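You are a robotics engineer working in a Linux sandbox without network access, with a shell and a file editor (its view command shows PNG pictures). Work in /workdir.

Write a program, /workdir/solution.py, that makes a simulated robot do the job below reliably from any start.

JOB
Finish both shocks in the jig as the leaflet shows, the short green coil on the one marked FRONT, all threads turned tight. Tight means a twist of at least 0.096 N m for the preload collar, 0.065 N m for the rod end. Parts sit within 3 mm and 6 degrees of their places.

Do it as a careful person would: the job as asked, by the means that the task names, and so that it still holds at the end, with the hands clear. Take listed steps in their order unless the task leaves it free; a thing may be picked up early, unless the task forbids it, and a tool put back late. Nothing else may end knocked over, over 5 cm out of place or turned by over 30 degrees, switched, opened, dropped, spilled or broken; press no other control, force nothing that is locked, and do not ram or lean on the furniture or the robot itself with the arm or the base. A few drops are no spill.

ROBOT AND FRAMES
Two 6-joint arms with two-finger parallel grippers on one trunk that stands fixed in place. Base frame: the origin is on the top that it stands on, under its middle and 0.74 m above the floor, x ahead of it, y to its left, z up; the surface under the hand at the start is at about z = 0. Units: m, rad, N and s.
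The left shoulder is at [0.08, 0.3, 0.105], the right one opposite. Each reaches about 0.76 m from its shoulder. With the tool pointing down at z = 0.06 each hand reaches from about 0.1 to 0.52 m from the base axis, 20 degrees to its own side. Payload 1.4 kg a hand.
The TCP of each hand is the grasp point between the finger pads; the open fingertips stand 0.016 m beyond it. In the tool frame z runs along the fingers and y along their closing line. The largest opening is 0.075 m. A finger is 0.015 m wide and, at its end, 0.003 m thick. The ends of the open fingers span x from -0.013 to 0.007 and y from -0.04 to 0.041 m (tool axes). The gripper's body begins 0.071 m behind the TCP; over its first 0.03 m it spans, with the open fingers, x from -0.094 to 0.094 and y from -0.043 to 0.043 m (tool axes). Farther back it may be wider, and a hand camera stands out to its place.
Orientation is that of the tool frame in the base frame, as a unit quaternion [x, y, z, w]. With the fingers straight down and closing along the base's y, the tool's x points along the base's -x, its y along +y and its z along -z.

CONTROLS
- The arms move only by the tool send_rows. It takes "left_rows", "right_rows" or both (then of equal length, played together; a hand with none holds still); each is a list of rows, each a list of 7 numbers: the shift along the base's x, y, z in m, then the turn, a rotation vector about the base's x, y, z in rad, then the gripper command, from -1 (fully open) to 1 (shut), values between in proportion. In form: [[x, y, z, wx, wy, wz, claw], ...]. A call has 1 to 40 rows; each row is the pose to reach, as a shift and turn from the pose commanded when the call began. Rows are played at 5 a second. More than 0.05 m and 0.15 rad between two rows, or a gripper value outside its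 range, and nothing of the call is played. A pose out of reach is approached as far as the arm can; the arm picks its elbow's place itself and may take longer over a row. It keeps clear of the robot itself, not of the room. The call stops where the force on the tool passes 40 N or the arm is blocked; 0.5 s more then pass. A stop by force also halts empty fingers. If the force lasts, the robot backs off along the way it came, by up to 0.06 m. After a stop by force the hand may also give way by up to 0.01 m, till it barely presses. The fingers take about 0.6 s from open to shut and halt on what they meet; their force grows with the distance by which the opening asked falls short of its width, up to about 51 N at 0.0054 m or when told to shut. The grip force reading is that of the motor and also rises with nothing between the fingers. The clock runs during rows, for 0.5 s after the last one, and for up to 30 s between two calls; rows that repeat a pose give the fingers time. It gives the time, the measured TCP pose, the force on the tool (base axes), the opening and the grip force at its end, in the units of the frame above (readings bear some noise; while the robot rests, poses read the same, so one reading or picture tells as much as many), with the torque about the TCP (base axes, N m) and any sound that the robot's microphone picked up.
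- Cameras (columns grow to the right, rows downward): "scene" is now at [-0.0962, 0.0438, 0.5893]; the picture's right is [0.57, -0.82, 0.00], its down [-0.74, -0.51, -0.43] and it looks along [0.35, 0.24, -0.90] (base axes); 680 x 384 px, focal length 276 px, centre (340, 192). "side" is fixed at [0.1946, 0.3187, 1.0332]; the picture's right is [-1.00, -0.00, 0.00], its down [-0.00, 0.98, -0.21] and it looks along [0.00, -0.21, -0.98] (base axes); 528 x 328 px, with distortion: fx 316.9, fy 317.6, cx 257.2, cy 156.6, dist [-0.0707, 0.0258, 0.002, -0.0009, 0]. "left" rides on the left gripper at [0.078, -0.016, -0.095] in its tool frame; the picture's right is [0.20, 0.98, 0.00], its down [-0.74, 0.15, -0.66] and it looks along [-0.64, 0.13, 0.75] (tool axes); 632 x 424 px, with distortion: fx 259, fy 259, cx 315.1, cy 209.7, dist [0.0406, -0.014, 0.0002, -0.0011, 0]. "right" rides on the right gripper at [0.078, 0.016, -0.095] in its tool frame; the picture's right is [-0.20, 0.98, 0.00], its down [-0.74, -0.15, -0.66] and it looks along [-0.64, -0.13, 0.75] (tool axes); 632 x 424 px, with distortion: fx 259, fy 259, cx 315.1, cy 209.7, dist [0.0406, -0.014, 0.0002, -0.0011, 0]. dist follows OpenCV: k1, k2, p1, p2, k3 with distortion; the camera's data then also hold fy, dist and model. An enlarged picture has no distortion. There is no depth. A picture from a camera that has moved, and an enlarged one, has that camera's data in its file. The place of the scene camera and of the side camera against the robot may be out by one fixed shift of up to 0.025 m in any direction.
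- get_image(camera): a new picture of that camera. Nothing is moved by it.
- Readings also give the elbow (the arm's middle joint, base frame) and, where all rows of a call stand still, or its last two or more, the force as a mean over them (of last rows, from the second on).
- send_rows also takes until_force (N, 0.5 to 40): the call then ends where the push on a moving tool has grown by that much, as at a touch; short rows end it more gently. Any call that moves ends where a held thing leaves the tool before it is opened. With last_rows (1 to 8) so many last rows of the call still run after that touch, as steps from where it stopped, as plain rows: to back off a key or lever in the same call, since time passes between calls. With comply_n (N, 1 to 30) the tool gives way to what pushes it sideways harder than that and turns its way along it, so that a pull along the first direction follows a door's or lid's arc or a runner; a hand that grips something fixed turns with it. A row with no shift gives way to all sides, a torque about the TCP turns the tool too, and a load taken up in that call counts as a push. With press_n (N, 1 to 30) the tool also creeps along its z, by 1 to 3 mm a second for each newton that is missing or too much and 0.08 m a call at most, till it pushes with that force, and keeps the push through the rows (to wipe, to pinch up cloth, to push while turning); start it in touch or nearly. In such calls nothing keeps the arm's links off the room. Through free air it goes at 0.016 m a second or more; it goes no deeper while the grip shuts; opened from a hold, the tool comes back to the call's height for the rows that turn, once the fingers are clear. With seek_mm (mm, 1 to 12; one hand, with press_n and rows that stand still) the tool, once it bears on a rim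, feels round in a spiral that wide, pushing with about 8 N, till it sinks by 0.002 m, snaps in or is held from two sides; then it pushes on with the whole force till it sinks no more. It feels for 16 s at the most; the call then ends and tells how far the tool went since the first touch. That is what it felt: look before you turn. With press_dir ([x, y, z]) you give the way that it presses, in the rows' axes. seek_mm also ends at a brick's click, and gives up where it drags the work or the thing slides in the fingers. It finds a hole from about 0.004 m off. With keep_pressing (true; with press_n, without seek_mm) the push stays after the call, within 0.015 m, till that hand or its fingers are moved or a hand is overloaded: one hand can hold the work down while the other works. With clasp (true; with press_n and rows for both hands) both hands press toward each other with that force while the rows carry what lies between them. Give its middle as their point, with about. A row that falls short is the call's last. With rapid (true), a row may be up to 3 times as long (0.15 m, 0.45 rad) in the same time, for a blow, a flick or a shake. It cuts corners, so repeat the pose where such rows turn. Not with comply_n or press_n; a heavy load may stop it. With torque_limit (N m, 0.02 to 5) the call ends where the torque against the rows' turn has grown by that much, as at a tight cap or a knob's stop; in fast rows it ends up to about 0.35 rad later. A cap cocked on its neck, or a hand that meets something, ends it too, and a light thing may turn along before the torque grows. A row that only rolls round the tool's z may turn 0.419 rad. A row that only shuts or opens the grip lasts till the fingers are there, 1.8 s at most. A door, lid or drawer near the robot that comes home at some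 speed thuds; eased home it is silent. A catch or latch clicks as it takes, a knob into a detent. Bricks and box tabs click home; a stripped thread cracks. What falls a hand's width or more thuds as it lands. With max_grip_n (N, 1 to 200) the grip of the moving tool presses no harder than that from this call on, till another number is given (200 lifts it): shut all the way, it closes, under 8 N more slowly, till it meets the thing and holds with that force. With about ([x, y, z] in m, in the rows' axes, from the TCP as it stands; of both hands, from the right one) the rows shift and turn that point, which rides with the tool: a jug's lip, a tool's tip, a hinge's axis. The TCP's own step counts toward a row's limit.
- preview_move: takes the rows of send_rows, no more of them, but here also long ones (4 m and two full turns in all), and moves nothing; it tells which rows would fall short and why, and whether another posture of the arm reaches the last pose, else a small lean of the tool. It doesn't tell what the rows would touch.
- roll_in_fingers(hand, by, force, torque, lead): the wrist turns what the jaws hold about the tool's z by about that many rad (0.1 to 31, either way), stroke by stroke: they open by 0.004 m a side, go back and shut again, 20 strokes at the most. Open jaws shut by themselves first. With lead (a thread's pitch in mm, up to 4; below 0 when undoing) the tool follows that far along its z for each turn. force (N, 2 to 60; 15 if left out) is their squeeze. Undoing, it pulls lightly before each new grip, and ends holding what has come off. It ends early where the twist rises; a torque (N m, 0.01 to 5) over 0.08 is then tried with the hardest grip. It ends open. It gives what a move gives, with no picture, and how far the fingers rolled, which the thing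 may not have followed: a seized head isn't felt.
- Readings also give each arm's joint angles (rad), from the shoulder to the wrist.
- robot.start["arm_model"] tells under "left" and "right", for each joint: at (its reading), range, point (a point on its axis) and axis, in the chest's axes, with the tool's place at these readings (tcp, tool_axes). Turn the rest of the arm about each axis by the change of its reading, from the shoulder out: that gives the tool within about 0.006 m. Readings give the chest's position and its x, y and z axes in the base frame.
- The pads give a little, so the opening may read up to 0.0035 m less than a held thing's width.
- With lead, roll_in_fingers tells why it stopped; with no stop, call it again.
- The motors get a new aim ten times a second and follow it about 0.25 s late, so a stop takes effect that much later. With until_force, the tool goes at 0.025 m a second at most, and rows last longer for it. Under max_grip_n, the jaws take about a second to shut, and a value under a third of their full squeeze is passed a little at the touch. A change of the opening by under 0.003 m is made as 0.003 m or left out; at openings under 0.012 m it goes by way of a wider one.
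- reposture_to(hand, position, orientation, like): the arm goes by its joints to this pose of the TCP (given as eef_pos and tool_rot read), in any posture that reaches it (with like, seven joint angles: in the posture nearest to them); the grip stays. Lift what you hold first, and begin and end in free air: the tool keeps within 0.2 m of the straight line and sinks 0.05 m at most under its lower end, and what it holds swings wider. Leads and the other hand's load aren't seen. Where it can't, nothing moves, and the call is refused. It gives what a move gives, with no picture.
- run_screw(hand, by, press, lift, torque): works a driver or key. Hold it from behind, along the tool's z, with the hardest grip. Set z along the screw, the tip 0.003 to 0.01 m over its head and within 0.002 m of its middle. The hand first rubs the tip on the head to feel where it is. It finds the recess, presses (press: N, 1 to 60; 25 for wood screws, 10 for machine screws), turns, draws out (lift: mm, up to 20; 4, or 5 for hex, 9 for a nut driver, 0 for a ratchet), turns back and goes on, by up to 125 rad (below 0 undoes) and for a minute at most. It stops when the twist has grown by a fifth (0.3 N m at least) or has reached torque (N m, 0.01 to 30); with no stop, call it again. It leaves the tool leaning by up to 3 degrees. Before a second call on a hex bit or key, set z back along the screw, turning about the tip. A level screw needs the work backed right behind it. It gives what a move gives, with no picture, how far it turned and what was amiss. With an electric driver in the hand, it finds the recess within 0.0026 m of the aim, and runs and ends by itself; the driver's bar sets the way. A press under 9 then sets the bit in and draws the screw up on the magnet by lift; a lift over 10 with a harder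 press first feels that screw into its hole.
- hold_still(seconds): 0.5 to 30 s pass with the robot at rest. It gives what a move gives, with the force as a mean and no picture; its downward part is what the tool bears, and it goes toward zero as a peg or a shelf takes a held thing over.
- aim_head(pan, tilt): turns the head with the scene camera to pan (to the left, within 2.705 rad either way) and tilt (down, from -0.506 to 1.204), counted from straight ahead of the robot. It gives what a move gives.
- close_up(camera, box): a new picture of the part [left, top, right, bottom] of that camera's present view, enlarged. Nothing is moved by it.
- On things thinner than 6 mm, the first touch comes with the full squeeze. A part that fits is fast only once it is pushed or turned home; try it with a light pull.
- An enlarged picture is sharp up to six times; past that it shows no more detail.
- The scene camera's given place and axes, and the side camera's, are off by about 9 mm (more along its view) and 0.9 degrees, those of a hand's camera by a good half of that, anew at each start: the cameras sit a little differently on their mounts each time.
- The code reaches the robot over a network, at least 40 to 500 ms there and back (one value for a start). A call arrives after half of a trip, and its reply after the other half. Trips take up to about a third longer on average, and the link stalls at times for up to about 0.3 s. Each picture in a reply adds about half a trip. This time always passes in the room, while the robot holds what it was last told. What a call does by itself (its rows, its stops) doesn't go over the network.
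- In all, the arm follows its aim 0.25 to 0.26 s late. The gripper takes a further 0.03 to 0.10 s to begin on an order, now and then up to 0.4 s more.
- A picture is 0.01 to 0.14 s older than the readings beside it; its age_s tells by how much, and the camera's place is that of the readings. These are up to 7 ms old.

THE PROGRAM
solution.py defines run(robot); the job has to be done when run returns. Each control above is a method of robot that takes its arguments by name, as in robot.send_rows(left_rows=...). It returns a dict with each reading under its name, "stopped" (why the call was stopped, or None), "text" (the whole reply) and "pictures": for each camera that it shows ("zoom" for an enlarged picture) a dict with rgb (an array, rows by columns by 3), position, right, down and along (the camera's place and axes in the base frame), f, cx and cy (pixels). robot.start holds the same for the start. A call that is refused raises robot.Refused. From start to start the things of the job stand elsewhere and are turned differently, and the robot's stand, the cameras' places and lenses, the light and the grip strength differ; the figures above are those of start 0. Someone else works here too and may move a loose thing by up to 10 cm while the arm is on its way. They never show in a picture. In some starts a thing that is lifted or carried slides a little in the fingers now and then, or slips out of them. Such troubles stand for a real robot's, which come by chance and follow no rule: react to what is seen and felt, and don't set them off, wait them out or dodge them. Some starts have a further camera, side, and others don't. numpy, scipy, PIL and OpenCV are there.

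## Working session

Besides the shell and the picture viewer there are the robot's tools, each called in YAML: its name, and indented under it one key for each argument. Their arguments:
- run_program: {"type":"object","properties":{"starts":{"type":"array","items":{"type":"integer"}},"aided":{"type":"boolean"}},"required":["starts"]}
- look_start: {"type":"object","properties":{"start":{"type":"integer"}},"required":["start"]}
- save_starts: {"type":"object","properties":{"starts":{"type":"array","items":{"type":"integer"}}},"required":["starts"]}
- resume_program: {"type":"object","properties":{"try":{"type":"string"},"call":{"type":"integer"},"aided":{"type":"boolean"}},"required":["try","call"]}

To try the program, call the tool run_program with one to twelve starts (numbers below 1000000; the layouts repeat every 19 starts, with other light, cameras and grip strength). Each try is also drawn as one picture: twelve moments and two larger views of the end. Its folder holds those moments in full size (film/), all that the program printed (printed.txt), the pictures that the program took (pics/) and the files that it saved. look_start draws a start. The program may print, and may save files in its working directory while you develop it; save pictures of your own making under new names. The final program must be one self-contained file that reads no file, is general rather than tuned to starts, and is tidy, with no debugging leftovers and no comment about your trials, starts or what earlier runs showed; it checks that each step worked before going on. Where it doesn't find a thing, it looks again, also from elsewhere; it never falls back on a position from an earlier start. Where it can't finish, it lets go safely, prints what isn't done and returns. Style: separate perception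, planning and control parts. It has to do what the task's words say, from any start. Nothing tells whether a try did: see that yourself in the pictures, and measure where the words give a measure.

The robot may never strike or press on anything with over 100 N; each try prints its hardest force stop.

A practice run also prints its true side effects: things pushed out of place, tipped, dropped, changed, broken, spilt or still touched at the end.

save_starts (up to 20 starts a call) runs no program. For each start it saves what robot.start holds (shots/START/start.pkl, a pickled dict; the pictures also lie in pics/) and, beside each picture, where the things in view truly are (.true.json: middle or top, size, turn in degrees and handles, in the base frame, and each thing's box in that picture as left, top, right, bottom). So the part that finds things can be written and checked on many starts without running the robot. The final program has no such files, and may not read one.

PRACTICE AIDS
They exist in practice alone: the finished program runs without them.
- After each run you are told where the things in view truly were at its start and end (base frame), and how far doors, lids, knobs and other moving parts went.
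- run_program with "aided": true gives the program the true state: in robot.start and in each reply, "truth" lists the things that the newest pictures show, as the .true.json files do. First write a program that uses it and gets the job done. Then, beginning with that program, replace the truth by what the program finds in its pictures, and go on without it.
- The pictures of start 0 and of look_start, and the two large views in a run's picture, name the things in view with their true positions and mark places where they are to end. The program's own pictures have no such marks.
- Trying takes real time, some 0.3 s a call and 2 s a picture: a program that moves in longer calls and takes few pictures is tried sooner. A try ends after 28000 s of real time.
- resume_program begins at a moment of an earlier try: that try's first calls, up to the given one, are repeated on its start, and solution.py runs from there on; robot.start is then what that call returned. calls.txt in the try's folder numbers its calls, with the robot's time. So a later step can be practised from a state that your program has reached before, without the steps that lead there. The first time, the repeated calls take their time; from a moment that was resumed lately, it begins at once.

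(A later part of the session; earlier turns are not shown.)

```bash
cd /workdir && cat src/f_plan.py && cat src/h_arm.py
```

```text
# =============================================================================
# Planning: clearance and free paths
# =============================================================================


class Setback(Exception):
    """A step did not work out; it may be tried again."""


class OutOfReach(Setback):
    """The arm can't take a pose, or would come too near the robot itself."""

    def __init__(self):
        super().__init__("out of reach")


class HeldUp(Setback):
    """The hand does not get to where it is sent."""

    def __init__(self):
        super().__init__("the hand is held up")


class Failure(Exception):
    """The job can't be finished."""


class Obstacle:
    """A box, or with two half sizes a cylinder about its z axis. Its doubt is how far off it may be."""

    def __init__(self, pose, half, owner=None, doubt=0.0):
        self.pose, self.half, self.owner, self.doubt = pose, np.array(half, float), owner, doubt

    def distance(self, points):
        local = np.abs((points - self.pose[:3, 3]) @ self.pose[:3, :3])
        if len(self.half) == 2:
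            local = np.stack([np.hypot(local[..., 0], local[..., 1]), local[..., 2]], -1)
        beyond = local - self.half
        return np.sqrt((np.maximum(beyond, 0) ** 2).sum(-1)) + np.minimum(beyond.max(-1), 0) - self.doubt

    def points(self):
        """Points that fill it."""
        local = np.array(list(itertools.product(np.linspace(-1, 1, 5), repeat=3)))
        if len(self.half) == 2:
            local[:, :2] = unit(local[:, :2])
        return transform(self.pose, local * self.half[[0, -2, -1]])


class Clutter(Obstacle):
    """Whatever stands on the marked cells of the table's map, up to a height."""

    def __init__(self, cells, height):
        low, high = MAP_CORNER[:2] + MM * np.percentile(np.argwhere(cells), (0, 100), axis=0)
        super().__init__(make_pose((*(low + high) / 2, 0)), (*(high - low) / 2, height))
        self.aside = np.uint8(cv2.distanceTransform(np.uint8(~cells), cv2.DIST_L2, 5).clip(0, 255))

    def distance(self, points):
        cells = np.clip(((points - MAP_CORNER)[..., :2] / MM).round().astype(int), 0, np.subtract(MAP_SIZE, 1))
        return np.hypot(MM * self.aside[cells[..., 0], cells[..., 1]], np.maximum(points[..., 2] - self.half[2], 0))


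def without(obstacles, owner):
    return [each for each in obstacles if owner is None or each.owner is not owner]


def upright(frame, half, bottom, top, owner=None, doubt=0.0):
    """An obstacle along the z axis of frame; half is a radius, or the half sizes in x and y."""
    return Obstacle(frame @ make_pose((0, 0, (bottom + top) / 2)), np.r_[half, (top - bottom) / 2], owner, doubt)


def beam(start, end, radius):
    return upright(make_pose(start, swing(Z + 1e-6 * X, end - start)), radius, -radius, norm(end - start) + radius)


def keep_out(kinematics):
    """The room round an arm's foot that the robot keeps its hands out of, going by its motors' readings."""
    foot = make_pose(kinematics.base * (1, 1, 0))
    return [upright(foot, 0.02, 0.06, 0.11, doubt=0.048),
            Obstacle(moved(foot, (0.002, 0, 0.04)), (0, 0.072, 0), doubt=0.046)]


def limbs(kinematics, q):
    """An arm as obstacles, from its foot to its hand."""
    foot = make_pose(kinematics.base * (1, 1, 0))
    tool, joints, _ = kinematics.links(q)
    return [upright(foot, (0.04, 0.104), 0, 0.022), upright(foot, 0.058, 0, 0.12),
            *(beam(joints[i + 1], joints[i + 2], radius) for i, radius in enumerate(LINK_RADII)),
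            upright(tool, (0.11, 0.05), -0.19, FINGERTIP)]


def finger_balls():
    """Balls (x, y, z, radius) that fill one finger, with y counted from its pad."""
    balls = []
    for z, back in ((14.5, -6), (11, -9), (7, -13), (2, -17), (-4, -23), (-11, -29), (-20, -37), (-31, -47),
                    (-44, -66), (-58, -102)):
        inner, outer = (np.interp(-z, -FINGER_SECTIONS[:, 0], FINGER_SECTIONS[:, k]) for k in (3, 4))
        radius = (outer - inner) / 2
        for x in np.linspace(back + radius, 7 - radius, min(6, int((7 - back) / radius / 1.5))):
            balls.append((x, inner + radius, z, radius))
    return MM * np.array(balls)


FINGER_BALLS = finger_balls()
BODY_BALLS = MM * np.array(
    [(x, y, -82, 13) for x in (-82, -58, -33, -9) for y in (-32, -16, 0, 16, 32)]
    + [(-44, 0, z, 34) for z in (-110, -135, -160)] + [(-82, 0, -104, 19)]
    + [(x, 0, -127, 14) for x in (0, 20, 40, 60)] + [(93, y, -117, 20) for y in (-16, 16)])
LINK_RADII = (0.05, 0.06, 0.045)
REACHING_DOWN = np.array([0, 0.4, 1.6, 1.1, 0, 0])


def hand_balls(gaps):
    """Balls that fill the hand, with the fingers at one gap or at several."""
    finger = np.vstack([FINGER_BALLS + (0, gap / 2, 0, 0) for gap in np.atleast_1d(gaps)])
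    return np.vstack([finger, finger * (1, -1, 1, 1), BODY_BALLS])


def part_balls(kind, pose):
    """Balls along the wall of a part that has this pose."""
    radius = 4 * MM
    angles = np.arange(8) * np.pi / 4
    centres = [((kind.radius - radius) * np.cos(a), (kind.radius - radius) * np.sin(a), z) for a in angles
               for z in np.linspace(radius, kind.height - radius, 1 + int(kind.height / (13 * MM)))]
    return np.c_[transform(pose, centres), np.full(len(centres), radius)]


class Space:
    """The room that one arm has among the obstacles, with its hand made of the given balls."""

    def __init__(self, model, obstacles, keep_outs, balls, floor):
        self.kinematics, self.offsets = model.kinematics, model.offsets(REACHING_DOWN)
        self.obstacles, self.keep_outs, self.balls = obstacles, keep_outs, balls
        self.barred_to_hand = [*limbs(self.kinematics, REACHING_DOWN)[:2], upright(ORIGIN, 2, -2, floor)]

    def body(self, q):
        """The balls of the hand and then of the links, as centres for a stack of joint angles and radii."""
        tool, joints, axes = self.kinematics.links(q)
        hand = self.balls[:, :3] @ tool[:, :3, :3].transpose(0, 2, 1) + tool[:, None, :3, 3]
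        links = [np.linspace(joints[:, i + 1], joints[:, i + 2], 5, axis=1)[:, 1:] for i in range(3)]
        motor = joints[:, 4:5] - 0.065 * axes[:, 4:5]
        return np.concatenate([hand, *links, motor], axis=1), np.r_[self.balls[:, 3], np.repeat(LINK_RADII, 4), 0.053]

    def clearance(self, q):
        """The least distance to anything, up to 5 cm, for each of a stack of joint angles."""
        points, radii = self.body(q)
        hand, links = np.split(points, [len(self.balls)], axis=1)
        upper_arm = np.linalg.norm(hand[:, -len(BODY_BALLS):, None] - links[:, None, :4], axis=-1).min(-1) - 0.035
        hand_as_read = self.body(q - self.offsets)[0][:, :len(self.balls)]
        above_table = points[..., 2] - radii
        above_table[:, :len(self.balls)] *= np.where(self.balls[:, 2] > 0, 5, 1)  # fingertips may come close
        least = np.min([above_table.min(1),
                        *((each.distance(hand) - self.balls[:, 3]).min(1) for each in self.barred_to_hand),
                        *((each.distance(hand_as_read) - self.balls[:, 3]).min(1) for each in self.keep_outs),
                        (upper_arm - BODY_BALLS[:, 3]).min(1), np.full(len(q), 0.05)], axis=0)
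        for obstacle in self.obstacles:
            extent = np.abs(obstacle.pose[:3, :3]) @ obstacle.half[[0, -2, -1]] + obstacle.doubt
            reach = extent + (radii + np.maximum(least, 0)[:, None])[..., None]
            rows, columns = np.nonzero((np.abs(points - obstacle.pose[:3, 3]) < reach).all(-1))
            np.minimum.at(least, rows, obstacle.distance(points[rows, columns]) - radii[columns])
        return least

    def is_free(self, corners, allowed):
        path = np.vstack([np.linspace(a, b, 2 + int(np.abs(b - a).max() / 0.03)) for a, b in zip(corners, corners[1:])])
        return all((self.clearance(part) >= allowed(part)).all() for part in (path[::5], path))

    def route(self, start, goal, wanted=22 * MM):
        """The corners of a free path in joint space; near its ends it may be as tight as they are."""
        at_ends = self.clearance(np.array([start, goal])) - 2 * MM

        def allowed(path):
            away = np.abs(path[:, None] - (start, goal)).max(-1)
            return np.minimum((at_ends + 0.04 * away).min(1), wanted)

        if self.is_free([start, goal], allowed):
            return [goal]
        random = np.random.default_rng(0)
        for scatter in (0.1, 0.3, 0.6):
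            routes = []
            for _ in range(60):
                shares = [(0, 1), (0,), (1,), (0.5,), (0, 0.5, 1)][random.integers(5)]
                lift = random.uniform(0, 0.25 + scatter, 3) * (-0.5, -0.8, 0.5)
                corners = [start + share * (goal - start) + np.r_[0, lift, 0, 0]
                           + random.normal(0, scatter * (1 if share == 0.5 else 0.3), 6) for share in shares]
                corners = np.clip(corners, self.kinematics.lower + 0.1, self.kinematics.upper - 0.1)
                if self.kinematics.margin(corners).min() > 0:
                    routes.append(np.array([start, *corners, goal]))
            for corners in sorted(routes, key=lambda c: np.linalg.norm(np.diff(c, axis=0), axis=1).sum()):
                if self.is_free(corners, allowed):
                    return list(corners[1:])
            wanted *= 0.7
        raise Setback("no free path")


# =============================================================================
# Control: one arm
# =============================================================================

FRICTION_LAG = np.array([4.0, 4.5, 4.5, 6.0, 6.0, 5.0]) / 1000
DITHER = np.array([1, -0.85, 0.7, -0.6, 0.5, -0.4, 0.3, -0.15, 0])


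def camera_pose(picture):
    axes = np.c_[picture["right"], picture["down"], picture["along"]]
    return make_pose(picture["position"], Rotation.from_matrix(axes).as_matrix())


class Camera:
    """Takes enlarged pictures of chosen points."""

    def __init__(self, robot, name):
        self.robot, self.name = robot, name
        self.full = robot.start["pictures"][name]
        self.grey = table_grey(self.full["rgb"])

    def frame(self, pose, points):
        """The box of the full picture that holds the points; the whole picture without points."""
        size = np.array(self.full["rgb"].shape[1::-1])
        if points is None:
            return [0, 0, int(size[0]), int(size[1])]
        local = transform(inverse(pose), points)
        pixels = self.full["f"] * local[:, :2] / np.maximum(local[:, 2:], 0.01) + (self.full["cx"], self.full["cy"])
        low, high = np.clip(pixels.min(0), 0, size), np.clip(pixels.max(0), 0, size)
        half = size / 2 * max(((high - low) / size).max(), 1 / 6)
        middle = np.clip((low + high) / 2, half, size - half)
        return [int(value) for value in np.r_[middle - half, middle + half]]

    def take(self, pose, points=None):
        return self.robot.close_up(camera=self.name, box=self.frame(pose, points))["pictures"]["zoom"]


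def table_grey(rgb):
    """The colour of the table: the median of the picture's greyish pixels that are not dark."""
    pixels = rgb[::3, ::3].reshape(-1, 3).astype(float)
    brightness = pixels.max(1)
    greyish = (np.ptp(pixels, axis=1) <= 0.3 * brightness) & (brightness >= 0.45 * np.percentile(brightness, 90))
    return np.maximum(np.median(pixels[greyish] if greyish.any() else pixels, axis=0), 1)


class Arm:
    """Moves one arm in true joint angles and poses, allowing for its errors and its friction."""

    def __init__(self, robot, side):
        self.robot, self.side = robot, side
        self.kinematics = Kinematics(robot.start["arm_model"][side], np.round(robot.start["chest position"], 3))
        self.camera = Camera(robot, side)
        self.read(robot.start)
        self.model = HandModel(self.kinematics, inverse(self.reading) @ camera_pose(self.camera.full))
        self.command = self.reading
        self.opening = MAX_GAP
        self.held = self.pick = None
        self.is_caught = False

    def read(self, reply):
        axes = Rotation.from_quat(reply[self.side + "_tool_rot"]).as_matrix()
        self.reading = make_pose(reply[self.side + "_eef_pos"], axes)
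        self.gap = reply[self.side + "_finger_gap"]
        self.force = np.array(reply.get(self.side + "_mean force", reply[self.side + "_ft_force"]))
        self.moment = np.array(reply[self.side + "_moment"])

    @property
    def motors(self):
        return self.kinematics.joints(self.reading)

    @property
    def joints(self):
        motors = self.motors
        return motors + self.model.offsets(motors)

    @property
    def pose(self):
        return self.kinematics.pose(self.joints)

    def to_motors(self, joints):
        return joints - self.model.offsets(joints - self.model.errors[6:12])

    def margin(self, joints):
        return self.kinematics.margin(joints - self.model.errors[6:12])

    def solve(self, poses, slack=0.0):
        joints = self.kinematics.joints(np.asarray(poses))
        if np.min(self.margin(joints)) < -slack:
            raise OutOfReach
        return joints

    def send(self, motor_rows, **options):
        """Play motor angles, one row each unless a step is too long for one."""
        motor_rows = np.clip(motor_rows, self.kinematics.lower + 0.002, self.kinematics.upper - 0.002)
        poses = [self.command]
        for goal in self.kinematics.pose(motor_rows):
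            poses += straight(poses[-1], goal, 0.048, 0.148)[1:]
        for first in range(1, len(poses), 40):
            batch = poses[first:first + 40]
            rows = [[*difference(pose, self.command).tolist(), float(1 - 2 * self.opening / MAX_GAP)] for pose in batch]
            try:
                reply = self.robot.send_rows(**{self.side + "_rows": rows}, **options)
            except self.robot.Refused as refusal:
                raise Setback(f"the move was refused: {refusal}") from None
            self.read(reply)
            self.command = batch[-1]
            self.check(reply)

    def check(self, reply):
        """Make sure that the arm has followed its command; if not, it is to stay where it is."""
        short = difference(self.command, self.reading)
        self.is_caught = not reply["stopped"] and short[2] > 22 * MM and self.force[2] < -5
        if reply["stopped"] or self.is_caught:
            self.command = self.reading
            raise Setback(reply["stopped"] or "the hand is caught on something")
        if "out of reach" in reply["text"]:
            self.command = self.reading
            if norm(short[:3]) > 10 * MM or norm(short[3:]) > 0.05:
                raise OutOfReach

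    def rows_through(self, corners, speed=1.0):
        """Motor rows from the present command through true joint angles, easing in and out."""
        path = np.array([self.kinematics.joints(self.command)] + [self.to_motors(q) for q in corners])
        path = np.vstack([np.linspace(a, b, 12, endpoint=False) for a, b in zip(path, path[1:])] + [path[-1]])
        poses = self.kinematics.pose(path)
        effort = np.max([np.linalg.norm(np.diff(poses[:, :3, 3], axis=0), axis=1) / 0.04,
                         np.linalg.norm(np.diff(poses[:, :3, :3], axis=0), axis=(1, 2)) / np.sqrt(2) / 0.14,
                         np.abs(np.diff(path, axis=0)).max(1) / 0.2], axis=0)
        progress = np.r_[0, np.cumsum(effort)] / speed
        count = int(progress[-1]) + 2
        pace = np.r_[0.5, np.ones(count - 2), 0.4]
        stations = np.cumsum(pace) / pace.sum() * progress[-1]
        return np.array([np.interp(stations, progress, column) for column in path.T]).T

    def travel(self, corners, speed=1.0):
        rows = self.rows_through(corners, speed)
        self.send(np.vstack([rows, rows[-1]]))

    def rows_along(self, poses):
        """Motor rows to each pose after the first, ahead by the lag that friction causes."""
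        motors = np.array([self.to_motors(q) for q in self.solve(poses, slack=0.1)])
        return motors[1:] + FRICTION_LAG * np.tanh(np.diff(motors, axis=0) / 0.001)

    def follow(self, poses, **options):
        self.send(self.rows_along([self.pose, *poses]), **options)

    def line(self, *corners, step=10 * MM):
        self.follow([pose for a, b in zip((self.pose, *corners), corners) for pose in straight(a, b, step, 0.12)[1:]])

    def rise(self, height):
        """Go straight up by this much, or as far as the arm reaches."""
        poses = np.array(straight(self.pose, moved(self.pose, height * Z), 10 * MM, 1)[1:])
        reachable = np.logical_and.accumulate(self.margin(self.kinematics.joints(poses)) > -0.03)
        if reachable.any():
            self.follow(poses[reachable])

    def settle(self, goal, tolerance=0.8 * MM, tries=3):
        """Go to a pose close by, and shake the joints free of their friction until the tool is there."""
        motors = self.to_motors(self.solve(goal, slack=0.1))
        shake = motors + 2.2 * np.outer(DITHER, FRICTION_LAG * (1, 1, -1, 1, -1, 1))
        corrections = []
        for _ in range(tries):
            self.send(np.vstack([self.rows_along(straight(self.pose, goal, 8 * MM, 0.1))[:-1], shake]))
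            error = difference(self.reading, self.command).reshape(2, 3)
            corrections.append(0.7 * np.clip(error, -0.006, 0.006))
            self.command = moved(self.command, *corrections[-1])
            if norm(error[0]) < tolerance:
                return
        if norm(error[0]) > 7 * MM:
            self.command = moved(self.command, *-sum(corrections))
            raise HeldUp

    def grip(self, opening, force=None):
        """Move the fingers; a part that turns between them as they shut may stop them once."""
        self.opening, options = opening, {} if force is None else {"max_grip_n": force}
        for _ in range(2):
            with contextlib.suppress(Setback):
                self.send([self.kinematics.joints(self.command)] * 2, **options)
                break

    def release(self):
        self.held = None
        self.grip(min(self.gap + 12 * MM, MAX_GAP))

    def look(self, points=None):
        """An enlarged picture of the points from this hand's camera."""
        picture = self.camera.take(self.model.camera(self.motors), points)
        self.reading = camera_pose(picture) @ inverse(self.model.nominal_mount)
        return self.locate(View(picture, None, self.camera.grey))

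    def locate(self, view):
        """Give a view that was just taken the camera's pose, and tell it what the hand hides."""
        view.pose = self.model.camera(self.motors)
        view.hidden = placed(finger_shape(self.gap) + PALM, self.pose)
        return view
```

```bash
cd /workdir && cat src/g_task.py
```

```text
# =============================================================================
# Planning: what is known of the scene, and the choice of grips and places
# =============================================================================

HOVER = 35 * MM
SIGHT = 0.45
HEADINGS = np.arange(-180, 180, 10) * DEG
PARKED = np.array([0.15, -0.5, 1.65, 1.4, 0, 0])


class Part:
    """A loose part; while it is held, its pose is given in the tool's frame."""

    def __init__(self, kind, pose, seen_closely=False):
        self.kind, self.pose, self.seen_closely = kind, pose, seen_closely

    @property
    def centre(self):
        return transform(self.pose, self.kind.height / 2 * Z)

    @property
    def is_overturned(self):
        return self.kind in RINGS and self.pose[2, 2] < 0.7


class Scene:
    """Where everything is believed to be."""

    def __init__(self, calibration):
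        self.calibration = calibration
        self.parts, self.furniture, self.clutter = [], [], []
        self.limits = np.array([0.45, 0.5, 0.5])  # how far the arms may go ahead, to the left and to the right
        self.floor = 0.14  # the hands stay above this while the table is unknown
        self.mounted = {shock: [] for shock in SHOCKS}

    @property
    def jig(self):
        return self.calibration.jig

    def missing(self):
        """The kinds of which more are needed than are known."""
        needed = [kind for shock in SHOCKS for kind in shock.seats if kind not in self.mounted[shock]]
        return [kind for kind in dict.fromkeys(needed) if needed.count(kind) > len(self.loose(kind))]

    def add(self, kind, pose, seen_closely=False):
        """Note a loose part; if it seems sunk into the table, that is the arm's error."""
        self.parts.append(Part(kind, moved(pose, max(0, -lowest_point(kind, pose)) * Z), seen_closely))
        self.limits[1:] = np.maximum(self.limits[1:], 0.08 + self.parts[-1].centre[1] * np.array([1, -1]))

    def loose(self, kind):
        return [part for part in self.parts if part.kind is kind]

    def on_axis(self, shock, height):
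        return self.jig @ shock.frame @ make_pose(height * Z)

    def mounted_shape(self, *kinds):
        """The mounted parts of these kinds, in the jig's frame."""
        return [solid for shock in SHOCKS for kind in self.mounted[shock] if kind in kinds
                for solid in placed(kind.shape, shock.frame @ make_pose(shock.seats[kind] * Z))]

    def obstacles(self):
        walls = [Obstacle(make_pose((limit + 1) * way), (1, 1, 1)) for limit, way in zip(self.limits, (X, Y, -Y))]
        return self.bodies() + self.clutter + walls

    def bodies(self):
        """The things whose shapes are known."""
        parts = [upright(each.pose, each.kind.radius, 0, each.kind.height, each, 0.1 * each.kind.height)
                 for each in self.parts]
        return self.fixtures() + self.furniture + parts

    def screens(self):
        """What surely hides the table, and may bear something that looks like a part."""
        return self.fixtures() + [Obstacle(each.pose, each.half - (0.04, 0.01, 0)) for each in self.furniture]

    def is_new(self, kind, pose):
        return all(norm(Part(kind, pose).centre - each.centre) > 22 * MM for each in self.loose(kind))

    def fixtures(self):
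        """The robot's mast, and the jig with all that is on it."""
        found = [upright(make_pose((-0.02, 0, 0)), 0.07, 0, 0.7)]
        if self.jig is not None:
            found += [upright(self.jig, (0.024, 0.072), 0, 0.024), upright(self.jig, (0.012, 0.09), 0, 0.006)]
            for shock in SHOCKS:
                frame = self.on_axis(shock, 0)
                found += [upright(frame @ KNOB_FRAME, 0.009, 0.0315, 0.0385),
                          upright(frame @ KNOB_FRAME, 0.002, 0, 0.032),
                          upright(frame, 0.01, 0, shock.body_top + 0.008, shock),
                          upright(frame, 0.002, 0, shock.tip, shock)]
                found += [upright(frame, kind.radius, 0, shock.seats[kind] + kind.height, shock)
                          for kind in self.mounted[shock]]
        return found


def grip_poses(frames, pitch, reach):
    """Tool poses that grip at the origin of each frame, across its z axis, with the tips reach below it."""
    axes = frames[:, :3, :3] @ hand_axes(0, pitch)
    sine, cosine = -unit(axes[:, 2, ::2]).T
    x = (1 + 5 * sine) * MM
    z = FINGERTIP - (reach - np.maximum((7 * MM - x) * sine, (-5 * MM - x) * sine)) / np.maximum(cosine, 0.6)
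    poses = frames.copy()
    poses[:, :3, :3] = axes
    poses[:, :3, 3] -= axes[:, :, 0] * x[:, None] + axes[:, :, 2] * z[:, None]
    return poses


def grip_places(part):
    """Where the part can be gripped, as (its pose, frame, spins, pitches, width, merit); angles in degrees.

    Only a grip with the merit 0 is good enough to mount the part with.
    """
    kind, pose = part.kind, part.pose
    around, from_above = np.arange(0, 360, 10), np.arange(-30, 51, 10)
    if kind is ROD_END:
        across, flat = np.r_[-140:-45:8, 52:145:8], np.pi / 2 * X * -np.sign(pose[2, 1])
        return [(pose, make_pose(EYE_HEIGHT * Z), (-90, 0, 90, 180), across, 14 * MM, 0),
                (pose, make_pose(6 * MM * Z), np.arange(0, 360, 22.5), across, 13 * MM, -0.3),
                (pose, make_pose(19 * MM * Z, flat), (-103, -77, 77, 103), from_above, 16 * MM, -0.4),
                (pose, make_pose(17 * MM * Z, flat), (-115, -65, 65, 115), from_above, 22 * MM, -0.6),
                (pose, make_pose(14 * MM * Z, flat), (0, 180), from_above, 28 * MM, -0.5)]
    if kind in COILS:
        return [(end, make_pose(height * Z), around, np.arange(-90, 91, 10), 26 * MM, 0)
                for end in (pose, end_for_end(kind, pose)) if end[2, 2] > -0.7
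                for height in (kind.height / 2, kind.height - 17 * MM)]
    rim = make_pose((5.5 if kind is COLLAR else 6.3) * MM * Z)
    places = [(pose, rim, around, from_above, 2 * kind.radius, 0)]
    if part.is_overturned:
        places += [(pose, rim, around, (-90, -70, 70, 90), 2 * kind.radius, -0.1)]
        places += [(pose, rim @ make_pose(turn=np.pi * X), around, (pitch,), 2 * kind.radius, (pitch - 47) / 10)
                   for pitch in (-20, 0, 20, 38, 45)]
    return places


def grips(part, skewed):
    """Ways to take the part from above, as (tool poses, the part's pose, opening, merit).

    Skewed grips are off centre, lean sideways and open less, to get at a part in a tight spot.
    """
    reach = (3.2 if part.kind is ROD_END else 10 if part.kind in COILS else 4) * MM
    for pose, frame, spins, pitches, width, merit in grip_places(part):
        leans = [lean for lean in np.arange(-18, 19, 9) * DEG if abs(lean) * width / 2 < 0.75 * reach]
        skews = [make_pose(shift * MM * X, lean * X) for shift in (-3, 0, 3) for lean in leans]
        skews = make_pose(12 * MM * Z) @ np.array(skews if skewed else [ORIGIN]) @ make_pose(-12 * MM * Z)
        frames = pose @ frame @ spun(np.multiply(spins, DEG))
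        for pitch in pitches:
            tools = np.vstack(grip_poses(frames, pitch * DEG, reach)[:, None] @ skews)
            tools = tools[(tools[:, 2, 2] < -0.55) & (np.abs(tools[:, 2, 1]) < 0.55)]
            if len(tools):
                yield tools, pose, width + (6 if skewed else 9) * MM, merit - skewed


def lift_over(part, tools):
    """How far the tool has to rise from a grip for the fingertips to be well above the part."""
    top = part.centre[2] + abs(part.pose[2, 2]) * part.kind.height / 2 + norm(part.pose[:2, 2]) * part.kind.radius
    return max(HOVER, top + FINGERTIP + 10 * MM - np.min(tools[..., 2, 3]))


def square_hold(hold):
    """The held part's frame, spun about its own axis so that its y axis follows the closing line."""
    x = unit(np.cross(Y, hold[:3, 2]))
    return make_pose(hold[:3, 3], np.c_[x, np.cross(hold[:3, 2], x), hold[:3, 2]])


def release_height(kind, shock):
    return shock.tip - 75 * MM if kind is COLLAR else shock.seats[kind]


def resting_pose(kind, pose, share):
    """The part, turned by a share of the way from pose to how it would rest, on the table at the origin."""
    axis = pose[:3, 2]
    if abs(axis[2]) > 0.7:
        turn = swing(axis, np.sign(axis[2]) * Z)
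    elif kind is ROD_END and abs(pose[2, 1]) > 0.6:
        turn = swing(np.sign(pose[2, 1]) * pose[:3, 1], Z + 0.14 * unit(axis * (1, 1, 0)))
    else:
        turn = swing(axis, axis * (1, 1, 0))
    rest = make_pose(turn=rotation(share * turn) @ pose[:3, :3]) @ make_pose(-kind.height / 2 * Z)
    return moved(rest, -lowest_point(kind, rest) * Z)


def table_grid(near, far, aside, step):
    return np.array(list(itertools.product(np.arange(near, far, step), np.arange(-aside, aside + MM, step), [5 * MM])))


class Pick:
    """A planned grip on a part, the way up from it, and whether the part can be mounted without a new grip."""

    def __init__(self, score, arm, part, pose, tool, way, opening, direct):
        self.score, self.arm, self.part, self.pose = score, arm, part, pose
        self.tool, self.way, self.opening, self.direct = tool, way, opening, direct
        self.lift, self.is_cramped = lift_over(part, tool), score < 1.2


class Strokes:
    """A plan for turning a part: the grip, the heading to come in by and the headings of a stroke."""

    def __init__(self, arm, height, pitch, entry, headings):
        self.arm, self.height, self.pitch, self.entry, self.headings = arm, height, pitch, entry, headings
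        self.sweep = headings[0] - headings[-1]


class Planner:
    """Chooses arms, grips and places by the room that they leave."""

    def __init__(self, scene, arms):
        self.scene, self.arms = scene, arms
        self.random = np.random.default_rng(0)
        self.mishaps, self.barred = [], []  # tool poses where something went wrong, and that the robot refused

    @staticmethod
    def parked(arm):
        return PARKED * (np.sign(arm.kinematics.base[1]), 1, 1, 1, 1, 1)

    def other(self, arm):
        return self.arms[1 - self.arms.index(arm)]

    def space(self, arm, gap, held=None, ignore=None, other_parked=True):
        other = self.other(arm)
        obstacles = without(self.scene.obstacles(), ignore)
        obstacles += limbs(other.kinematics, self.parked(other) if other_parked else other.joints)
        balls = hand_balls(gap) if held is None else np.vstack([part_balls(held.kind, held.pose), hand_balls(gap)])
        keep_outs = keep_out(arm.kinematics) + keep_out(other.kinematics)
        return Space(arm.model, obstacles, keep_outs, balls, self.scene.floor)

    def rate(self, arm, space, paths, slack=0.0):
        """Scores from 0 to 3 for tool poses stacked by path and station; negative where a path is barred."""
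        joints = arm.kinematics.joints(paths)
        margin = arm.margin(joints).min(1)
        scores = np.full(len(paths), -9.0)
        usable = margin > 0.04
        if usable.any():
            room = space.clearance(joints[usable].reshape(-1, 6)).reshape(usable.sum(), -1).min(1) + slack
            scores[usable] = np.where(room < 0, room, 1.7 * ramp(room, 0, 6 * MM) + 0.3 * ramp(room, 0, 20 * MM)
                                      + np.sqrt(ramp(margin[usable], 0.04, 0.6)))
        for pose, factor in [(each, 0.7) for each in self.mishaps] + [(each, -1) for each in self.barred]:
            alike = (np.abs(paths - pose)[..., :3, :] < (0.3, 0.3, 0.3, 0.04)).all((2, 3)).any(1)
            scores[alike & (scores > 0)] *= factor
        return scores

    def openness(self, arm, target, eyes, ignore=None):
        """How well each of the eyes sees the target: 1 or more if freely, below 0 if something is in the way."""
        other, along = self.other(arm), np.geomspace(0.1, 1, 12)[:, None, None] * (eyes - target)
        bodies = self.scene.bodies() + limbs(other.kinematics, self.parked(other))
        room = np.min([each.distance(target + along) for each in without(bodies, ignore)], axis=0)
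        return (room / np.minimum(0.4 * np.linalg.norm(along, axis=-1), 0.03)).min(0)

    def vantage(self, arm, target, earlier, ignore):
        """A score and joint angles for a close, steep and open view of the target, unlike the earlier angles."""
        q = self.random.uniform((-1.9, -0.9, 0.5, 0.3, -0.8, -1.7), (1.9, 1, 2.3, 1.75, 0.8, 1.7), (20000, 6))
        cameras = arm.kinematics.pose(q) @ arm.model.mount
        sights = cameras[:, :3, 3] - target
        right, down, ahead = -np.einsum("ni,nij->jn", sights, cameras[:, :3, :3])
        framed = (np.abs(right) < 0.35 * ahead) & (np.abs(down + 0.47 * ahead) < 0.12 * ahead) & (arm.margin(q) > 0.08)
        q, sights = q[framed], sights[framed]
        if not len(q):
            return -np.inf, None
        openness = self.openness(arm, target, target + sights, ignore)
        novelty = np.min([np.linalg.norm(q - each, axis=1) for each in earlier] + [np.full(len(q), 1.5)], axis=0)
        clearance = self.space(arm, MAX_GAP).clearance(q)
        scores = (3 * ramp(openness, -1, 1) + novelty + ramp(unit(sights)[:, 2], 0.4, 0.85) + 10 * clearance
                  - 8 * np.abs(np.linalg.norm(sights, axis=1) - 0.25) - 0.07 * np.abs(q - arm.joints).sum(1))
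        scores[(clearance < 0.028) | (openness < -0.5)] = -np.inf
        return scores.max(), q[scores.argmax()]

    def mounting(self, arm, kind, hold, shock):
        """The best score and heading for lowering a part that is held like this onto the shock."""
        heights = np.linspace(shock.tip + 14 * MM, release_height(kind, shock), 3)
        stations = np.array([self.scene.on_axis(shock, height) for height in heights])
        paths = stations @ spun(HEADINGS)[:, None] @ inverse(square_hold(hold))
        scores = self.rate(arm, self.space(arm, 2 * kind.radius + 12 * MM), paths)
        scores = np.where(scores < 0, scores, scores * (0.9 + 0.1 * np.cos(HEADINGS)))
        return scores.max(), HEADINGS[scores.argmax()]

    def pick(self, part, shock, slack=0.0):
        """The best way to take the part with the shock in mind, or None; slack is taken off the safety margins."""
        picks = self.picks(part, shock, {})
        if all(pick.is_cramped for pick in picks):
            picks += self.picks(part, shock, {}, skewed=True, slack=slack)
        return max(picks, key=lambda pick: pick.score, default=None)

    def picks(self, part, shock, mountings, only_direct=False, skewed=False, slack=0.0):
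        """The best pick for each arm and kind of grip; to a skewed grip the hand may also come along its fingers."""
        picks, slants = [], (0, 0.6) if skewed else (0,)
        for (tools, pose, opening, merit), arm, slant in itertools.product(grips(part, skewed), self.arms, slants):
            hold = inverse(tools[0]) @ pose
            key = arm, merit, *np.round(hold[::2, 2], 2), round(hold[:3, 3] @ hold[:3, 2] / (6 * MM))
            if key not in mountings:
                fit_to_mount = merit == 0 and part.kind in shock.seats
                mountings[key] = self.mounting(arm, part.kind, hold, shock)[0] if fit_to_mount else 0
            direct = mountings[key] > 2
            if only_direct and not direct:
                continue
            ways = (1 - slant) * Z + slant * tools[:, :3, 2] / tools[:, 2:3, 2]
            paths = np.repeat(tools[:, None], 3, axis=1)
            paths[..., :3, 3] += np.linspace(0, lift_over(part, tools) * ways, 3, axis=1)
            scores = self.rate(arm, self.space(arm, (opening, 5 * MM), ignore=part), paths, slack)
            paths, ways, scores = paths[scores > 0], ways[scores > 0], scores[scores > 0]
            if len(paths):
                scores += merit + 0.5 * direct * mountings[key] - 0.1 * slant - self.awkwardness(arm, part, paths)
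                best = scores.argmax()
                picks.append(Pick(scores[best], arm, part, pose, paths[best, 0], ways[best], opening, direct))
        return [pick for pick in picks if pick.score > -np.inf]

    def awkwardness(self, arm, part, paths):
        """What speaks against each of these ways up from a grip: a leaning hand, or a poor view of the part."""
        tools, eyes = paths[:, 0], (paths @ arm.model.mount)[..., :3, 3]
        end_on = ramp(np.abs(unit(eyes[:, 0] - part.centre) @ part.pose[:3, 2]), 0.87, 0.96) * (part.kind in COILS)
        openness = self.openness(arm, part.centre, np.vstack(eyes), part).reshape(len(paths), -1).min(1)
        hidden = np.where(openness > -0.1, ramp(openness, 0.3, -0.1), np.inf)
        return np.abs(tools[:, 2, 1]) + 0.9 * (np.arcsin(tools[:, 2, 0]) + 0.25) ** 2 + hidden + end_on

    def free_spots(self, room, from_jig):
        """Places on the table between the arms with at least that much room, the roomiest first."""
        grid = table_grid(0.09, 0.37, 0.39, 0.015)
        obstacles = self.scene.obstacles() + [upright(make_pose(arm.kinematics.base), 0.11, -1, 1) for arm in self.arms]
        free = np.minimum(np.min([each.distance(grid) for each in obstacles], axis=0), room + 0.04)
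        worth = np.where(free > room, 1 + free - 0.05 * np.linalg.norm(grid - 0.2 * X, axis=1), 0)
        worth[np.linalg.norm(grid - self.scene.jig[:3, 3], axis=1) < from_jig] = 0
        while worth.max() > 0:
            spot = grid[worth.argmax()]
            worth[np.linalg.norm(grid - spot, axis=1) < 0.05] = 0
            yield spot * (1, 1, 0)

    def relay(self, arm, shock):
        """The tool pose with which to set the held part down, to take it again for the shock."""
        kind, mountings, best, best_score = arm.held.kind, {}, None, -1
        space = self.space(arm, arm.gap + 12 * MM)
        for least, share in itertools.product((1.5, 0), (1, 0.5, 0)):
            resting = resting_pose(kind, arm.pick.tool @ arm.held.pose, share)
            standing = abs(resting[2, 2]) > 0.7
            room = max(kind.radius, 0 if standing else kind.height / 2) + 18 * MM
            for spot in itertools.islice(self.free_spots(room, 0.2 if standing and kind in COILS else 0), 12):
                tools = make_pose(spot) @ spun(HEADINGS[::2]) @ resting @ inverse(arm.held.pose)
                scores = self.rate(arm, space, np.stack([make_pose(up * Z) @ tools for up in (3 * MM, HOVER)], axis=1))
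                for i in np.argsort(-scores)[:min((scores > least).sum(), 1 if standing else len(tools))]:
                    picks = self.picks(Part(kind, tools[i] @ arm.held.pose), shock, mountings, only_direct=True)
                    score = scores[i] / 3 + max((pick.score for pick in picks), default=0)
                    if score > best_score:
                        best, best_score = tools[i], score
                if best_score > 5:
                    break
            if best is not None:
                return best
        raise Setback(f"no room to set the {kind.name} down")

    def righting(self, arm):
        """The tool pose that sets the held ring down as nearly right side up as can be, or None."""
        space, grip = self.space(arm, arm.gap + 12 * MM), inverse(square_hold(arm.held.pose))
        spots = list(itertools.islice(self.free_spots(0.045, 0.1), 20))
        for tilt, side, spot in itertools.product((0, 25, 50, 90, 95, 99, 102, 106, 112), (-1, 1), spots):
            resting = make_pose(turn=side * tilt * DEG * Y)
            tools = make_pose(spot - lowest_point(arm.held.kind, resting) * Z) @ spun(HEADINGS) @ resting @ grip
            scores = self.rate(arm, space, np.stack([tools, make_pose(HOVER * Z) @ tools], axis=1))
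            if scores.max() > 1.8:
                return tools[scores.argmax()]
        return None

    def turning_poses(self, shock, height, pitch, headings):
        return grip_poses(self.scene.on_axis(shock, height) @ spun(headings), pitch, 4 * MM)

    def way_in(self, shock, height, pitch, headings):
        """Tool poses, by heading and station, from above the shaft down to a grip at that height."""
        if height > shock.tip:
            stations = [(height + 22 * MM, max(pitch, 25 * DEG)), (height, pitch)]
        else:
            stations = [(shock.tip + 15 * MM, 30 * DEG), (shock.tip - 30 * MM, 10 * DEG),
                        (shock.tip - 70 * MM, pitch), (height, pitch)]
        return np.stack([self.turning_poses(shock, *station, headings) for station in stations], axis=1)

    def strokes(self, kind, shock):
        """The plan with the longest strokes for screwing the part down; None if there is no room."""
        height = shock.seats[kind] + (6.5 * MM if kind is COLLAR else EYE_HEIGHT + 1 * MM)
        pitches = np.multiply((-12, -10) if kind is COLLAR else (10, 20, 30), DEG)
        headings, plans = HEADINGS[::-1], []
        for arm, pitch in itertools.product(self.arms, pitches):
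            space = self.space(arm, 40 * MM)
            free = self.rate(arm, space, self.turning_poses(shock, height, pitch, headings)[:, None]) > 1.8
            way_in = self.way_in(shock, height, pitch, headings)
            entry = self.rate(arm, space, way_in)
            for run in np.split(np.flatnonzero(free), np.flatnonzero(np.diff(np.flatnonzero(free)) > 1) + 1):
                if len(run) > 3 and entry[run].max() > 1:
                    plans.append(Strokes(arm, height, pitch, headings[run[entry[run].argmax()]], headings[run]))
        return max(plans, key=lambda plan: plan.sweep, default=None)

    def blocker(self, shock, is_possible):
        """A pick of a loose part without which is_possible() holds, or None."""
        parts = self.scene.parts
        for part in sorted(parts, key=lambda each: -each.kind.height):
            self.scene.parts = [each for each in parts if each is not part]
            helps = is_possible()
            self.scene.parts = parts
            pick = self.pick(part, shock) if helps else None
            if pick:
                pick.direct = False
                return pick
        return None


class Coverage:
    """Places on the table, each weighted by how much it is still worth a look."""

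    def __init__(self, centre, spread, screens):
        self.places = table_grid(0, 0.53, 0.5, 0.025)
        self.weights = 1 / (1 + (np.linalg.norm((self.places - centre)[:, :2], axis=1) / spread) ** 4)
        for each in screens:
            self.weights *= each.distance(np.linspace(self.places, self.places + 0.3 * Z, 20)).min(0) > 0
        self.nearness = np.exp(-(np.linalg.norm(self.places[:, None] - self.places, axis=2) / 0.08) ** 2)

    def next_target(self):
        """The place round which most is left to see; it counts for less from now on."""
        best = (self.nearness @ self.weights * self.weights ** 0.3).argmax()
        self.weights *= 1 - 0.6 * self.nearness[best]
        return self.places[best]

    def mark(self, view, mask):
        pixels = view.project(self.places)
        shown = view.contains(pixels, 15) & (sample(np.float32(mask), pixels[None])[0] < 0.5)
        self.weights *= 1 - 0.85 * shown * ramp(np.linalg.norm(self.places - view.eye, axis=1), SIGHT, SIGHT - 0.08)
```

```bash
cd /workdir && sed -n 1,300p src/i_job.py
```

```text
# =============================================================================
# Control: moving about and looking
# =============================================================================

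SWEEP = [  # outward azimuth, the three pitch joints and the opening of the fingers
    (0.35, -0.3, 1.5, 1.68, MAX_GAP), (-0.25, -0.3, 1.5, 1.68, 0.074), (-0.85, -0.3, 1.5, 1.68, MAX_GAP),
    (-1.4, -0.3, 1.5, 1.68, MAX_GAP), (-1.0, -0.2, 1.1, 1.68, MAX_GAP), (-0.55, -0.2, 1.1, 1.68, MAX_GAP),
    (-0.1, -0.2, 1.1, 1.68, 0.06), (0.35, -0.2, 1.1, 1.68, 0.045)]
SEATED = {COLLAR: 1.5 * MM, GREEN_COIL: 5 * MM, ORANGE_COIL: 5 * MM, CUP: 4 * MM, ROD_END: 1.8 * MM}
FINGERS_IN_VIEW = MM * np.array([(x, y, z) for x, z in ((7, 25), (0, -35)) for y in (-50, 50)])


class Workplace:
    """Both arms in the scene: moves them round what is known, and keeps that up to date."""

    def __init__(self, robot):
        self.robot = robot
        self.arms = [Arm(robot, side) for side in ("left", "right")]
        self.calibration = Calibration([arm.model for arm in self.arms])
        self.scene = Scene(self.calibration)
        self.planner = Planner(self.scene, self.arms)
        self.snapshots = []

    def drive(self, arm, joints):
        if np.abs(joints - arm.joints).max() > 0.03:
            space = self.planner.space(arm, max(arm.gap, arm.opening), arm.held, other_parked=False)
            arm.travel(space.route(arm.joints, joints))

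    def park(self, arm):
        self.drive(arm, self.planner.parked(arm))

    def go(self, arm, pose):
        try:
            joints = arm.solve(pose)
            self.park(self.planner.other(arm))
            self.drive(arm, joints)
        except Setback:
            self.planner.mishaps.append(pose)
            raise

    def visit(self, target, arms, earlier, ignore=None):
        """Bring the camera of one of the arms to a view of the target; gives that arm, or None."""
        views = {arm: self.planner.vantage(arm, target, earlier, ignore) for arm in arms}
        arm = max(arms, key=lambda each: views[each][0])
        score, joints = views[arm]
        with contextlib.suppress(Setback):
            if score > -np.inf:
                self.park(self.planner.other(arm))
                arm.opening = MAX_GAP
                self.drive(arm, joints)
                return arm
        return None

    def snapshot(self, arm):
        """A wide view, and the bodies of the robot that it may show."""
        other, view = self.planner.other(arm), arm.look()
        robot = limbs(other.kinematics, other.joints) + limbs(arm.kinematics, arm.joints)[:3]
        self.snapshots.append((arm, arm.motors, view, robot))
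        return view, robot

    def known_in(self, view, robot, border):
        """The pixels of a snapshot that show the robot or a thing whose shape is known."""
        return covered(view, [each.points() for each in self.scene.bodies() + robot], border)

    def survey(self):
        """Look over the table: find the jig, learn the arms' errors, and map the parts and what is in the way."""
        scene = self.scene
        for arm in self.arms:
            arm.travel([self.planner.parked(arm)])
        if not any(self.sweep(offset) for offset in (0, -0.3, -0.15)):
            raise Setback("the jig was not found")
        for arm in self.arms:
            for visits in range(9):
                earlier = [motors for model, motors, *_ in self.calibration.sightings if model is arm.model]
                if (visits < 4 or len(earlier) < 8) and self.visit(transform(scene.jig, 0.05 * Z), [arm], earlier):
                    self.add_sighting(*self.sight_jig(arm, scene.jig))
        views = [view.moved(arm.model.camera(motors) @ inverse(view.pose)) for arm, motors, view, _ in self.snapshots]
        scene.furniture = [Obstacle(pose @ make_pose(-0.02 * Z), (*half, 0.02), doubt=3 * MM)
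                           for pose, half in find_sheets(views, scene.jig)]
        self.search(scene.jig[:3, 3], 0.3, 22)
        masks = [self.known_in(view, robot, 3) for *_, view, robot in self.snapshots]
        scene.clutter = [Clutter(*layer) for layer in find_clutter([view for *_, view, _ in self.snapshots], masks)]
        scene.floor, scene.limits[0] = -1, 0.62

    def sweep(self, offset):
        """Swing each arm over the table, well above it, and take pictures; tells whether the jig was found."""
        sightings = []
        for arm in self.arms:
            finger_views, outward = [], np.sign(arm.kinematics.base[1])
            for azimuth, *pitches, opening in SWEEP:
                arm.opening = opening
                self.drive(arm, np.r_[outward * (azimuth + offset), pitches, 0, 0])
                fit = find_jig(self.snapshot(arm)[0])
                if fit.support > 0.5:
                    sightings.append(self.sight_jig(arm, fit.pose))
                if opening < MAX_GAP:
                    finger_views.append((arm.look(transform(arm.pose, FINGERS_IN_VIEW)), arm.gap))
            self.calibration.add_fingers(arm.model, fit_fingers(finger_views, arm.model.nominal_mount))
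            self.park(arm)
        for sighting in sorted(sightings, key=lambda each: -each[-1].support * each[-1].count):
            self.add_sighting(*sighting)
        return self.scene.jig is not None

    @staticmethod
    def sight_jig(arm, pose):
        view = arm.look(transform(pose, cube(0.07 * Z, np.array([0.04, 0.09, 0.085]))))
        return arm.model, arm.motors, view.pose, find_jig(view)

    def add_sighting(self, model, motors, camera, fit):
        off = np.zeros(6) if self.scene.jig is None else difference(fit.pose, self.scene.jig)
        if fit.support > 0.6 and fit.count > 80 and norm(off[:3]) < 0.08 and norm(off[3:]) < 0.4:
            self.calibration.add_jig(model, motors, camera, fit)

    def search(self, centre, spread, looks):
        """Look for the missing parts from one place after another, first within about spread of the centre."""
        scene, coverage = self.scene, Coverage(centre, spread, self.scene.screens())
        earlier, hints = [], []
        for attempt in range(2 * looks):
            if not scene.missing() or len(earlier) == looks:
                break
            hints = [hint for hint in hints if hint.kind in scene.missing() and hint.kind is not CUP]
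            target = hints.pop().centre if hints and attempt % 2 else coverage.next_target()
            arm = self.visit(target, self.arms, earlier)
            if arm:
                earlier.append(arm.joints)
                view, robot = self.snapshot(arm)
                coverage.mark(view, self.known_in(view, robot, 10))
                for kind in scene.missing():
                    hints += self.examine(arm, view, kind, scene.screens() + robot)

    def examine(self, arm, view, kind, screens):
        """Look closely at what may be parts of this kind, and note those that are; gives the doubtful ones."""
        scene, doubtful = self.scene, []
        for guess, *_ in guess_parts(view, kind, screens):
            if kind in scene.missing() and scene.is_new(kind, guess) and norm(guess[:3, 3] - view.eye) < SIGHT:
                close_up = arm.look(surroundings(kind, guess, (25 if kind is ROD_END else 18) * MM))
                fits = list(recognise(close_up, kind, screens, placed(JIG, scene.jig)))
                doubtful += [] if fits else [Part(kind, guess)]
                for fit in fits:
                    if scene.is_new(kind, fit.pose):
                        scene.add(kind, fit.pose)
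        return doubtful

    def take_bearing(self, arm):
        """Look at the jig to learn where the hand truly is; tells whether it was made out."""
        jig = self.scene.jig
        view = arm.look(transform(jig, cube(0.075 * Z, np.array([0.025, 0.07, 0.075]))))
        shape = JIG + self.scene.mounted_shape(COLLAR)
        covers = placed(self.scene.mounted_shape(*COILS, CUP, ROD_END), jig)
        covers += placed(arm.held.kind.shape, arm.pose @ arm.held.pose) if arm.held else []
        fit = best_fit(fit_shape([view], shape, jig, belief(3 * MM, 0.015), covers, reaches)
                       for reaches in ((10, 6, 3, 3), (28, 18, 10, 6, 3, 3)))
        if fit.support < 0.4 or fit.count < 40:
            return False
        self.calibration.add_jig(arm.model, arm.motors, view.pose, fit)
        return True

    def inspect(self, arm, kind, starts, doubt, on_table=False):
        """The pose of a part that should have about one of these poses; None if it is not made out."""
        view = arm.look(surroundings(kind, starts[0], (16 if on_table else 12) * MM))
        others = placed(JIG + self.scene.mounted_shape(*{COLLAR, CUP} - {kind}), self.scene.jig)
        fit = fit_part(view, kind, starts, doubt, 0.15, others)
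        if on_table:
            fit = either_way_up(view, kind, fit, others)
        if on_table and fit.support < 0.7:
            found = recognise(view, kind, self.scene.screens(), others)
            fit = best_fit([fit, *(each for each in found if self.scene.is_new(kind, each.pose))])
        if kind in COILS and fit.pose[:3, 2] @ starts[0][:3, 2] < 0:
            fit.pose = end_for_end(kind, fit.pose)
        return fit.pose if fit.support > (0.45 if kind is COLLAR else 0.55) and fit.count > 30 else None

    def check_hold(self, arm):
        """See how the part sits in the fingers now; tells whether it was made out."""
        if arm.gap < 5 * MM:
            raise Setback("the fingers are empty")
        kind, pose = arm.held.kind, arm.pose @ arm.held.pose
        tilted = [moved(pose, turn=angle * arm.pose[:3, 1], about=transform(arm.pose, 10 * MM * Z))
                  for angle in (-0.6, -0.3, 0.3, 0.6)]
        for starts, doubt in ([pose], 2 * MM), ([*nearby(pose), *tilted], 5 * MM):
            seen = self.inspect(arm, kind, starts, doubt)
            if seen is not None:
                arm.held.pose = inverse(arm.pose) @ seen
                return True
        return False

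    def measure(self, kind, shock):
        """How far above its seat a mounted part is, as seen from up to five places; None if it isn't seen."""
        seat, earlier = self.scene.on_axis(shock, shock.seats[kind]), []
        starts = seat @ spun(np.arange(6 if kind is ROD_END else 1) * np.pi / 6)
        heights = []
        for _ in range(5):
            arm = self.visit(transform(self.scene.jig @ shock.frame, 0.06 * Z), self.arms, earlier, shock)
            if arm:
                earlier.append(arm.joints)
                self.take_bearing(arm)
                seen = self.inspect(arm, kind, starts, np.array([0.7, 0.7, 4]) * MM)
                heights += [] if seen is None else [seen[2, 3] - seat[2, 3]]
                if heights and abs(heights[-1]) < SEATED[kind]:
                    break
        return min(heights, key=abs, default=None)


def surroundings(kind, pose, margin):
    """Points that lie about that margin outside a part."""
    return np.vstack(np.vstack(hulls(placed(kind.shape, pose)))[:, None] + margin * np.r_[np.eye(3), -np.eye(3)])


def nearby(pose):
    return [pose] + [moved(pose, side * 6 * MM * way) for way in (X, Y, Z) for side in (-1, 1)]


# =============================================================================
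# Control: threading a part on and screwing it down
# =============================================================================


class Threading:
    """Lowers the held part onto a shock, and feels for the way on."""

    def __init__(self, place, arm, shock, heading):
        self.place, self.arm, self.shock, self.heading = place, arm, shock, heading
        self.part = arm.held
        self.mouth = shock.tip if self.part.kind in (CUP, ROD_END) else shock.body_top + 2 * MM

    def tool(self, height, aside=0 * X):
        goal = moved(self.place.scene.on_axis(self.shock, height), aside, self.heading * Z)
        return goal @ inverse(square_hold(self.part.pose))

    @property
    def level(self):
        return (self.arm.pose @ self.part.pose)[2, 3]

    def wriggle(self, top, bottom, radius, rows, aside=0 * X):
        """Go down in a spiral that widens to the radius and closes again."""
        radii = radius * np.minimum(np.linspace(0.3, 1.3, rows), np.linspace(4, 0, rows)).clip(0, 1)
        self.arm.follow([self.tool(height, aside + size * AROUND[3 * i % len(AROUND)])
                         for i, (height, size) in enumerate(zip(np.linspace(top, bottom, rows), radii))])

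    def aim(self):
        self.place.take_bearing(self.arm)
        if not self.place.check_hold(self.arm):
            self.give_up("can't be made out in the fingers")

    def give_up(self, reason):
        self.arm.pick.direct = False
        raise Setback(f"the {self.part.kind.name} {reason}")

    def touch(self, aside):
        """Lower the part onto the mouth, and tell the level at which it stays."""
        if self.level < self.mouth + 4 * MM:
            self.arm.rise(self.mouth + 7 * MM - self.level)
        self.arm.settle(self.tool(self.mouth + 5 * MM, aside))
        self.arm.line(self.tool(self.mouth - 7 * MM, aside), step=2 * MM)
        return self.level

    def is_on(self, rim):
        """A rod end sinks from its rim by about 3 mm onto the tip; beside the shaft it sinks further, onto the cup."""
        if self.part.kind is not ROD_END:
            return self.level < self.mouth - 4 * MM
        aside = (self.arm.pose @ self.part.pose - self.place.scene.on_axis(self.shock, 0))[:2, 3]
        return 1.5 * MM < rim - self.level < 4.2 * MM and norm(aside) < 4.5 * MM

    def find_the_way_on(self):
        sideways = 2 * MM * rotation(self.heading * Z) @ Y
        for aside in (0 * X, *2.5 * MM * AROUND[[8, 0, 4, 12]]):
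            self.arm.settle(self.tool(self.mouth + 7 * MM), 2 * MM, 2)
            self.aim()
            rim = max(self.touch(aside + side * sideways) for side in ((1, -1) if self.part.kind is ROD_END else (0,)))
            for radius in (3 * MM, 5.5 * MM):
                if not self.is_on(rim):
                    self.wriggle(self.mouth - 7 * MM, self.mouth - 10 * MM, radius, 24, aside)
                if self.is_on(rim):
                    return
            self.arm.rise(self.mouth + 7 * MM - self.level)
        self.give_up("does not go on")

    def run(self):
        arm, kind, above = self.arm, self.part.kind, self.shock.tip + 14 * MM
        self.place.go(arm, self.tool(above))
        self.aim()
        arm.line(self.tool(above - 4 * MM))
        try:
            self.find_the_way_on()
            self.wriggle(self.level, release_height(kind, self.shock), 0.7 * MM, 12)
            self.place.scene.mounted[self.shock].append(kind)
            arm.release()
        finally:
            arm.rise(above - self.level)


class Screwing:
    """Screws a mounted part down stroke by stroke, until it bears well more than the twist that is asked.

    A collar has to bear it from the start of a stroke, so that a hand that meets something is not mistaken for it.
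    """

    TIGHT = 0.2

    def __init__(self, place, kind, shock, plan):
```

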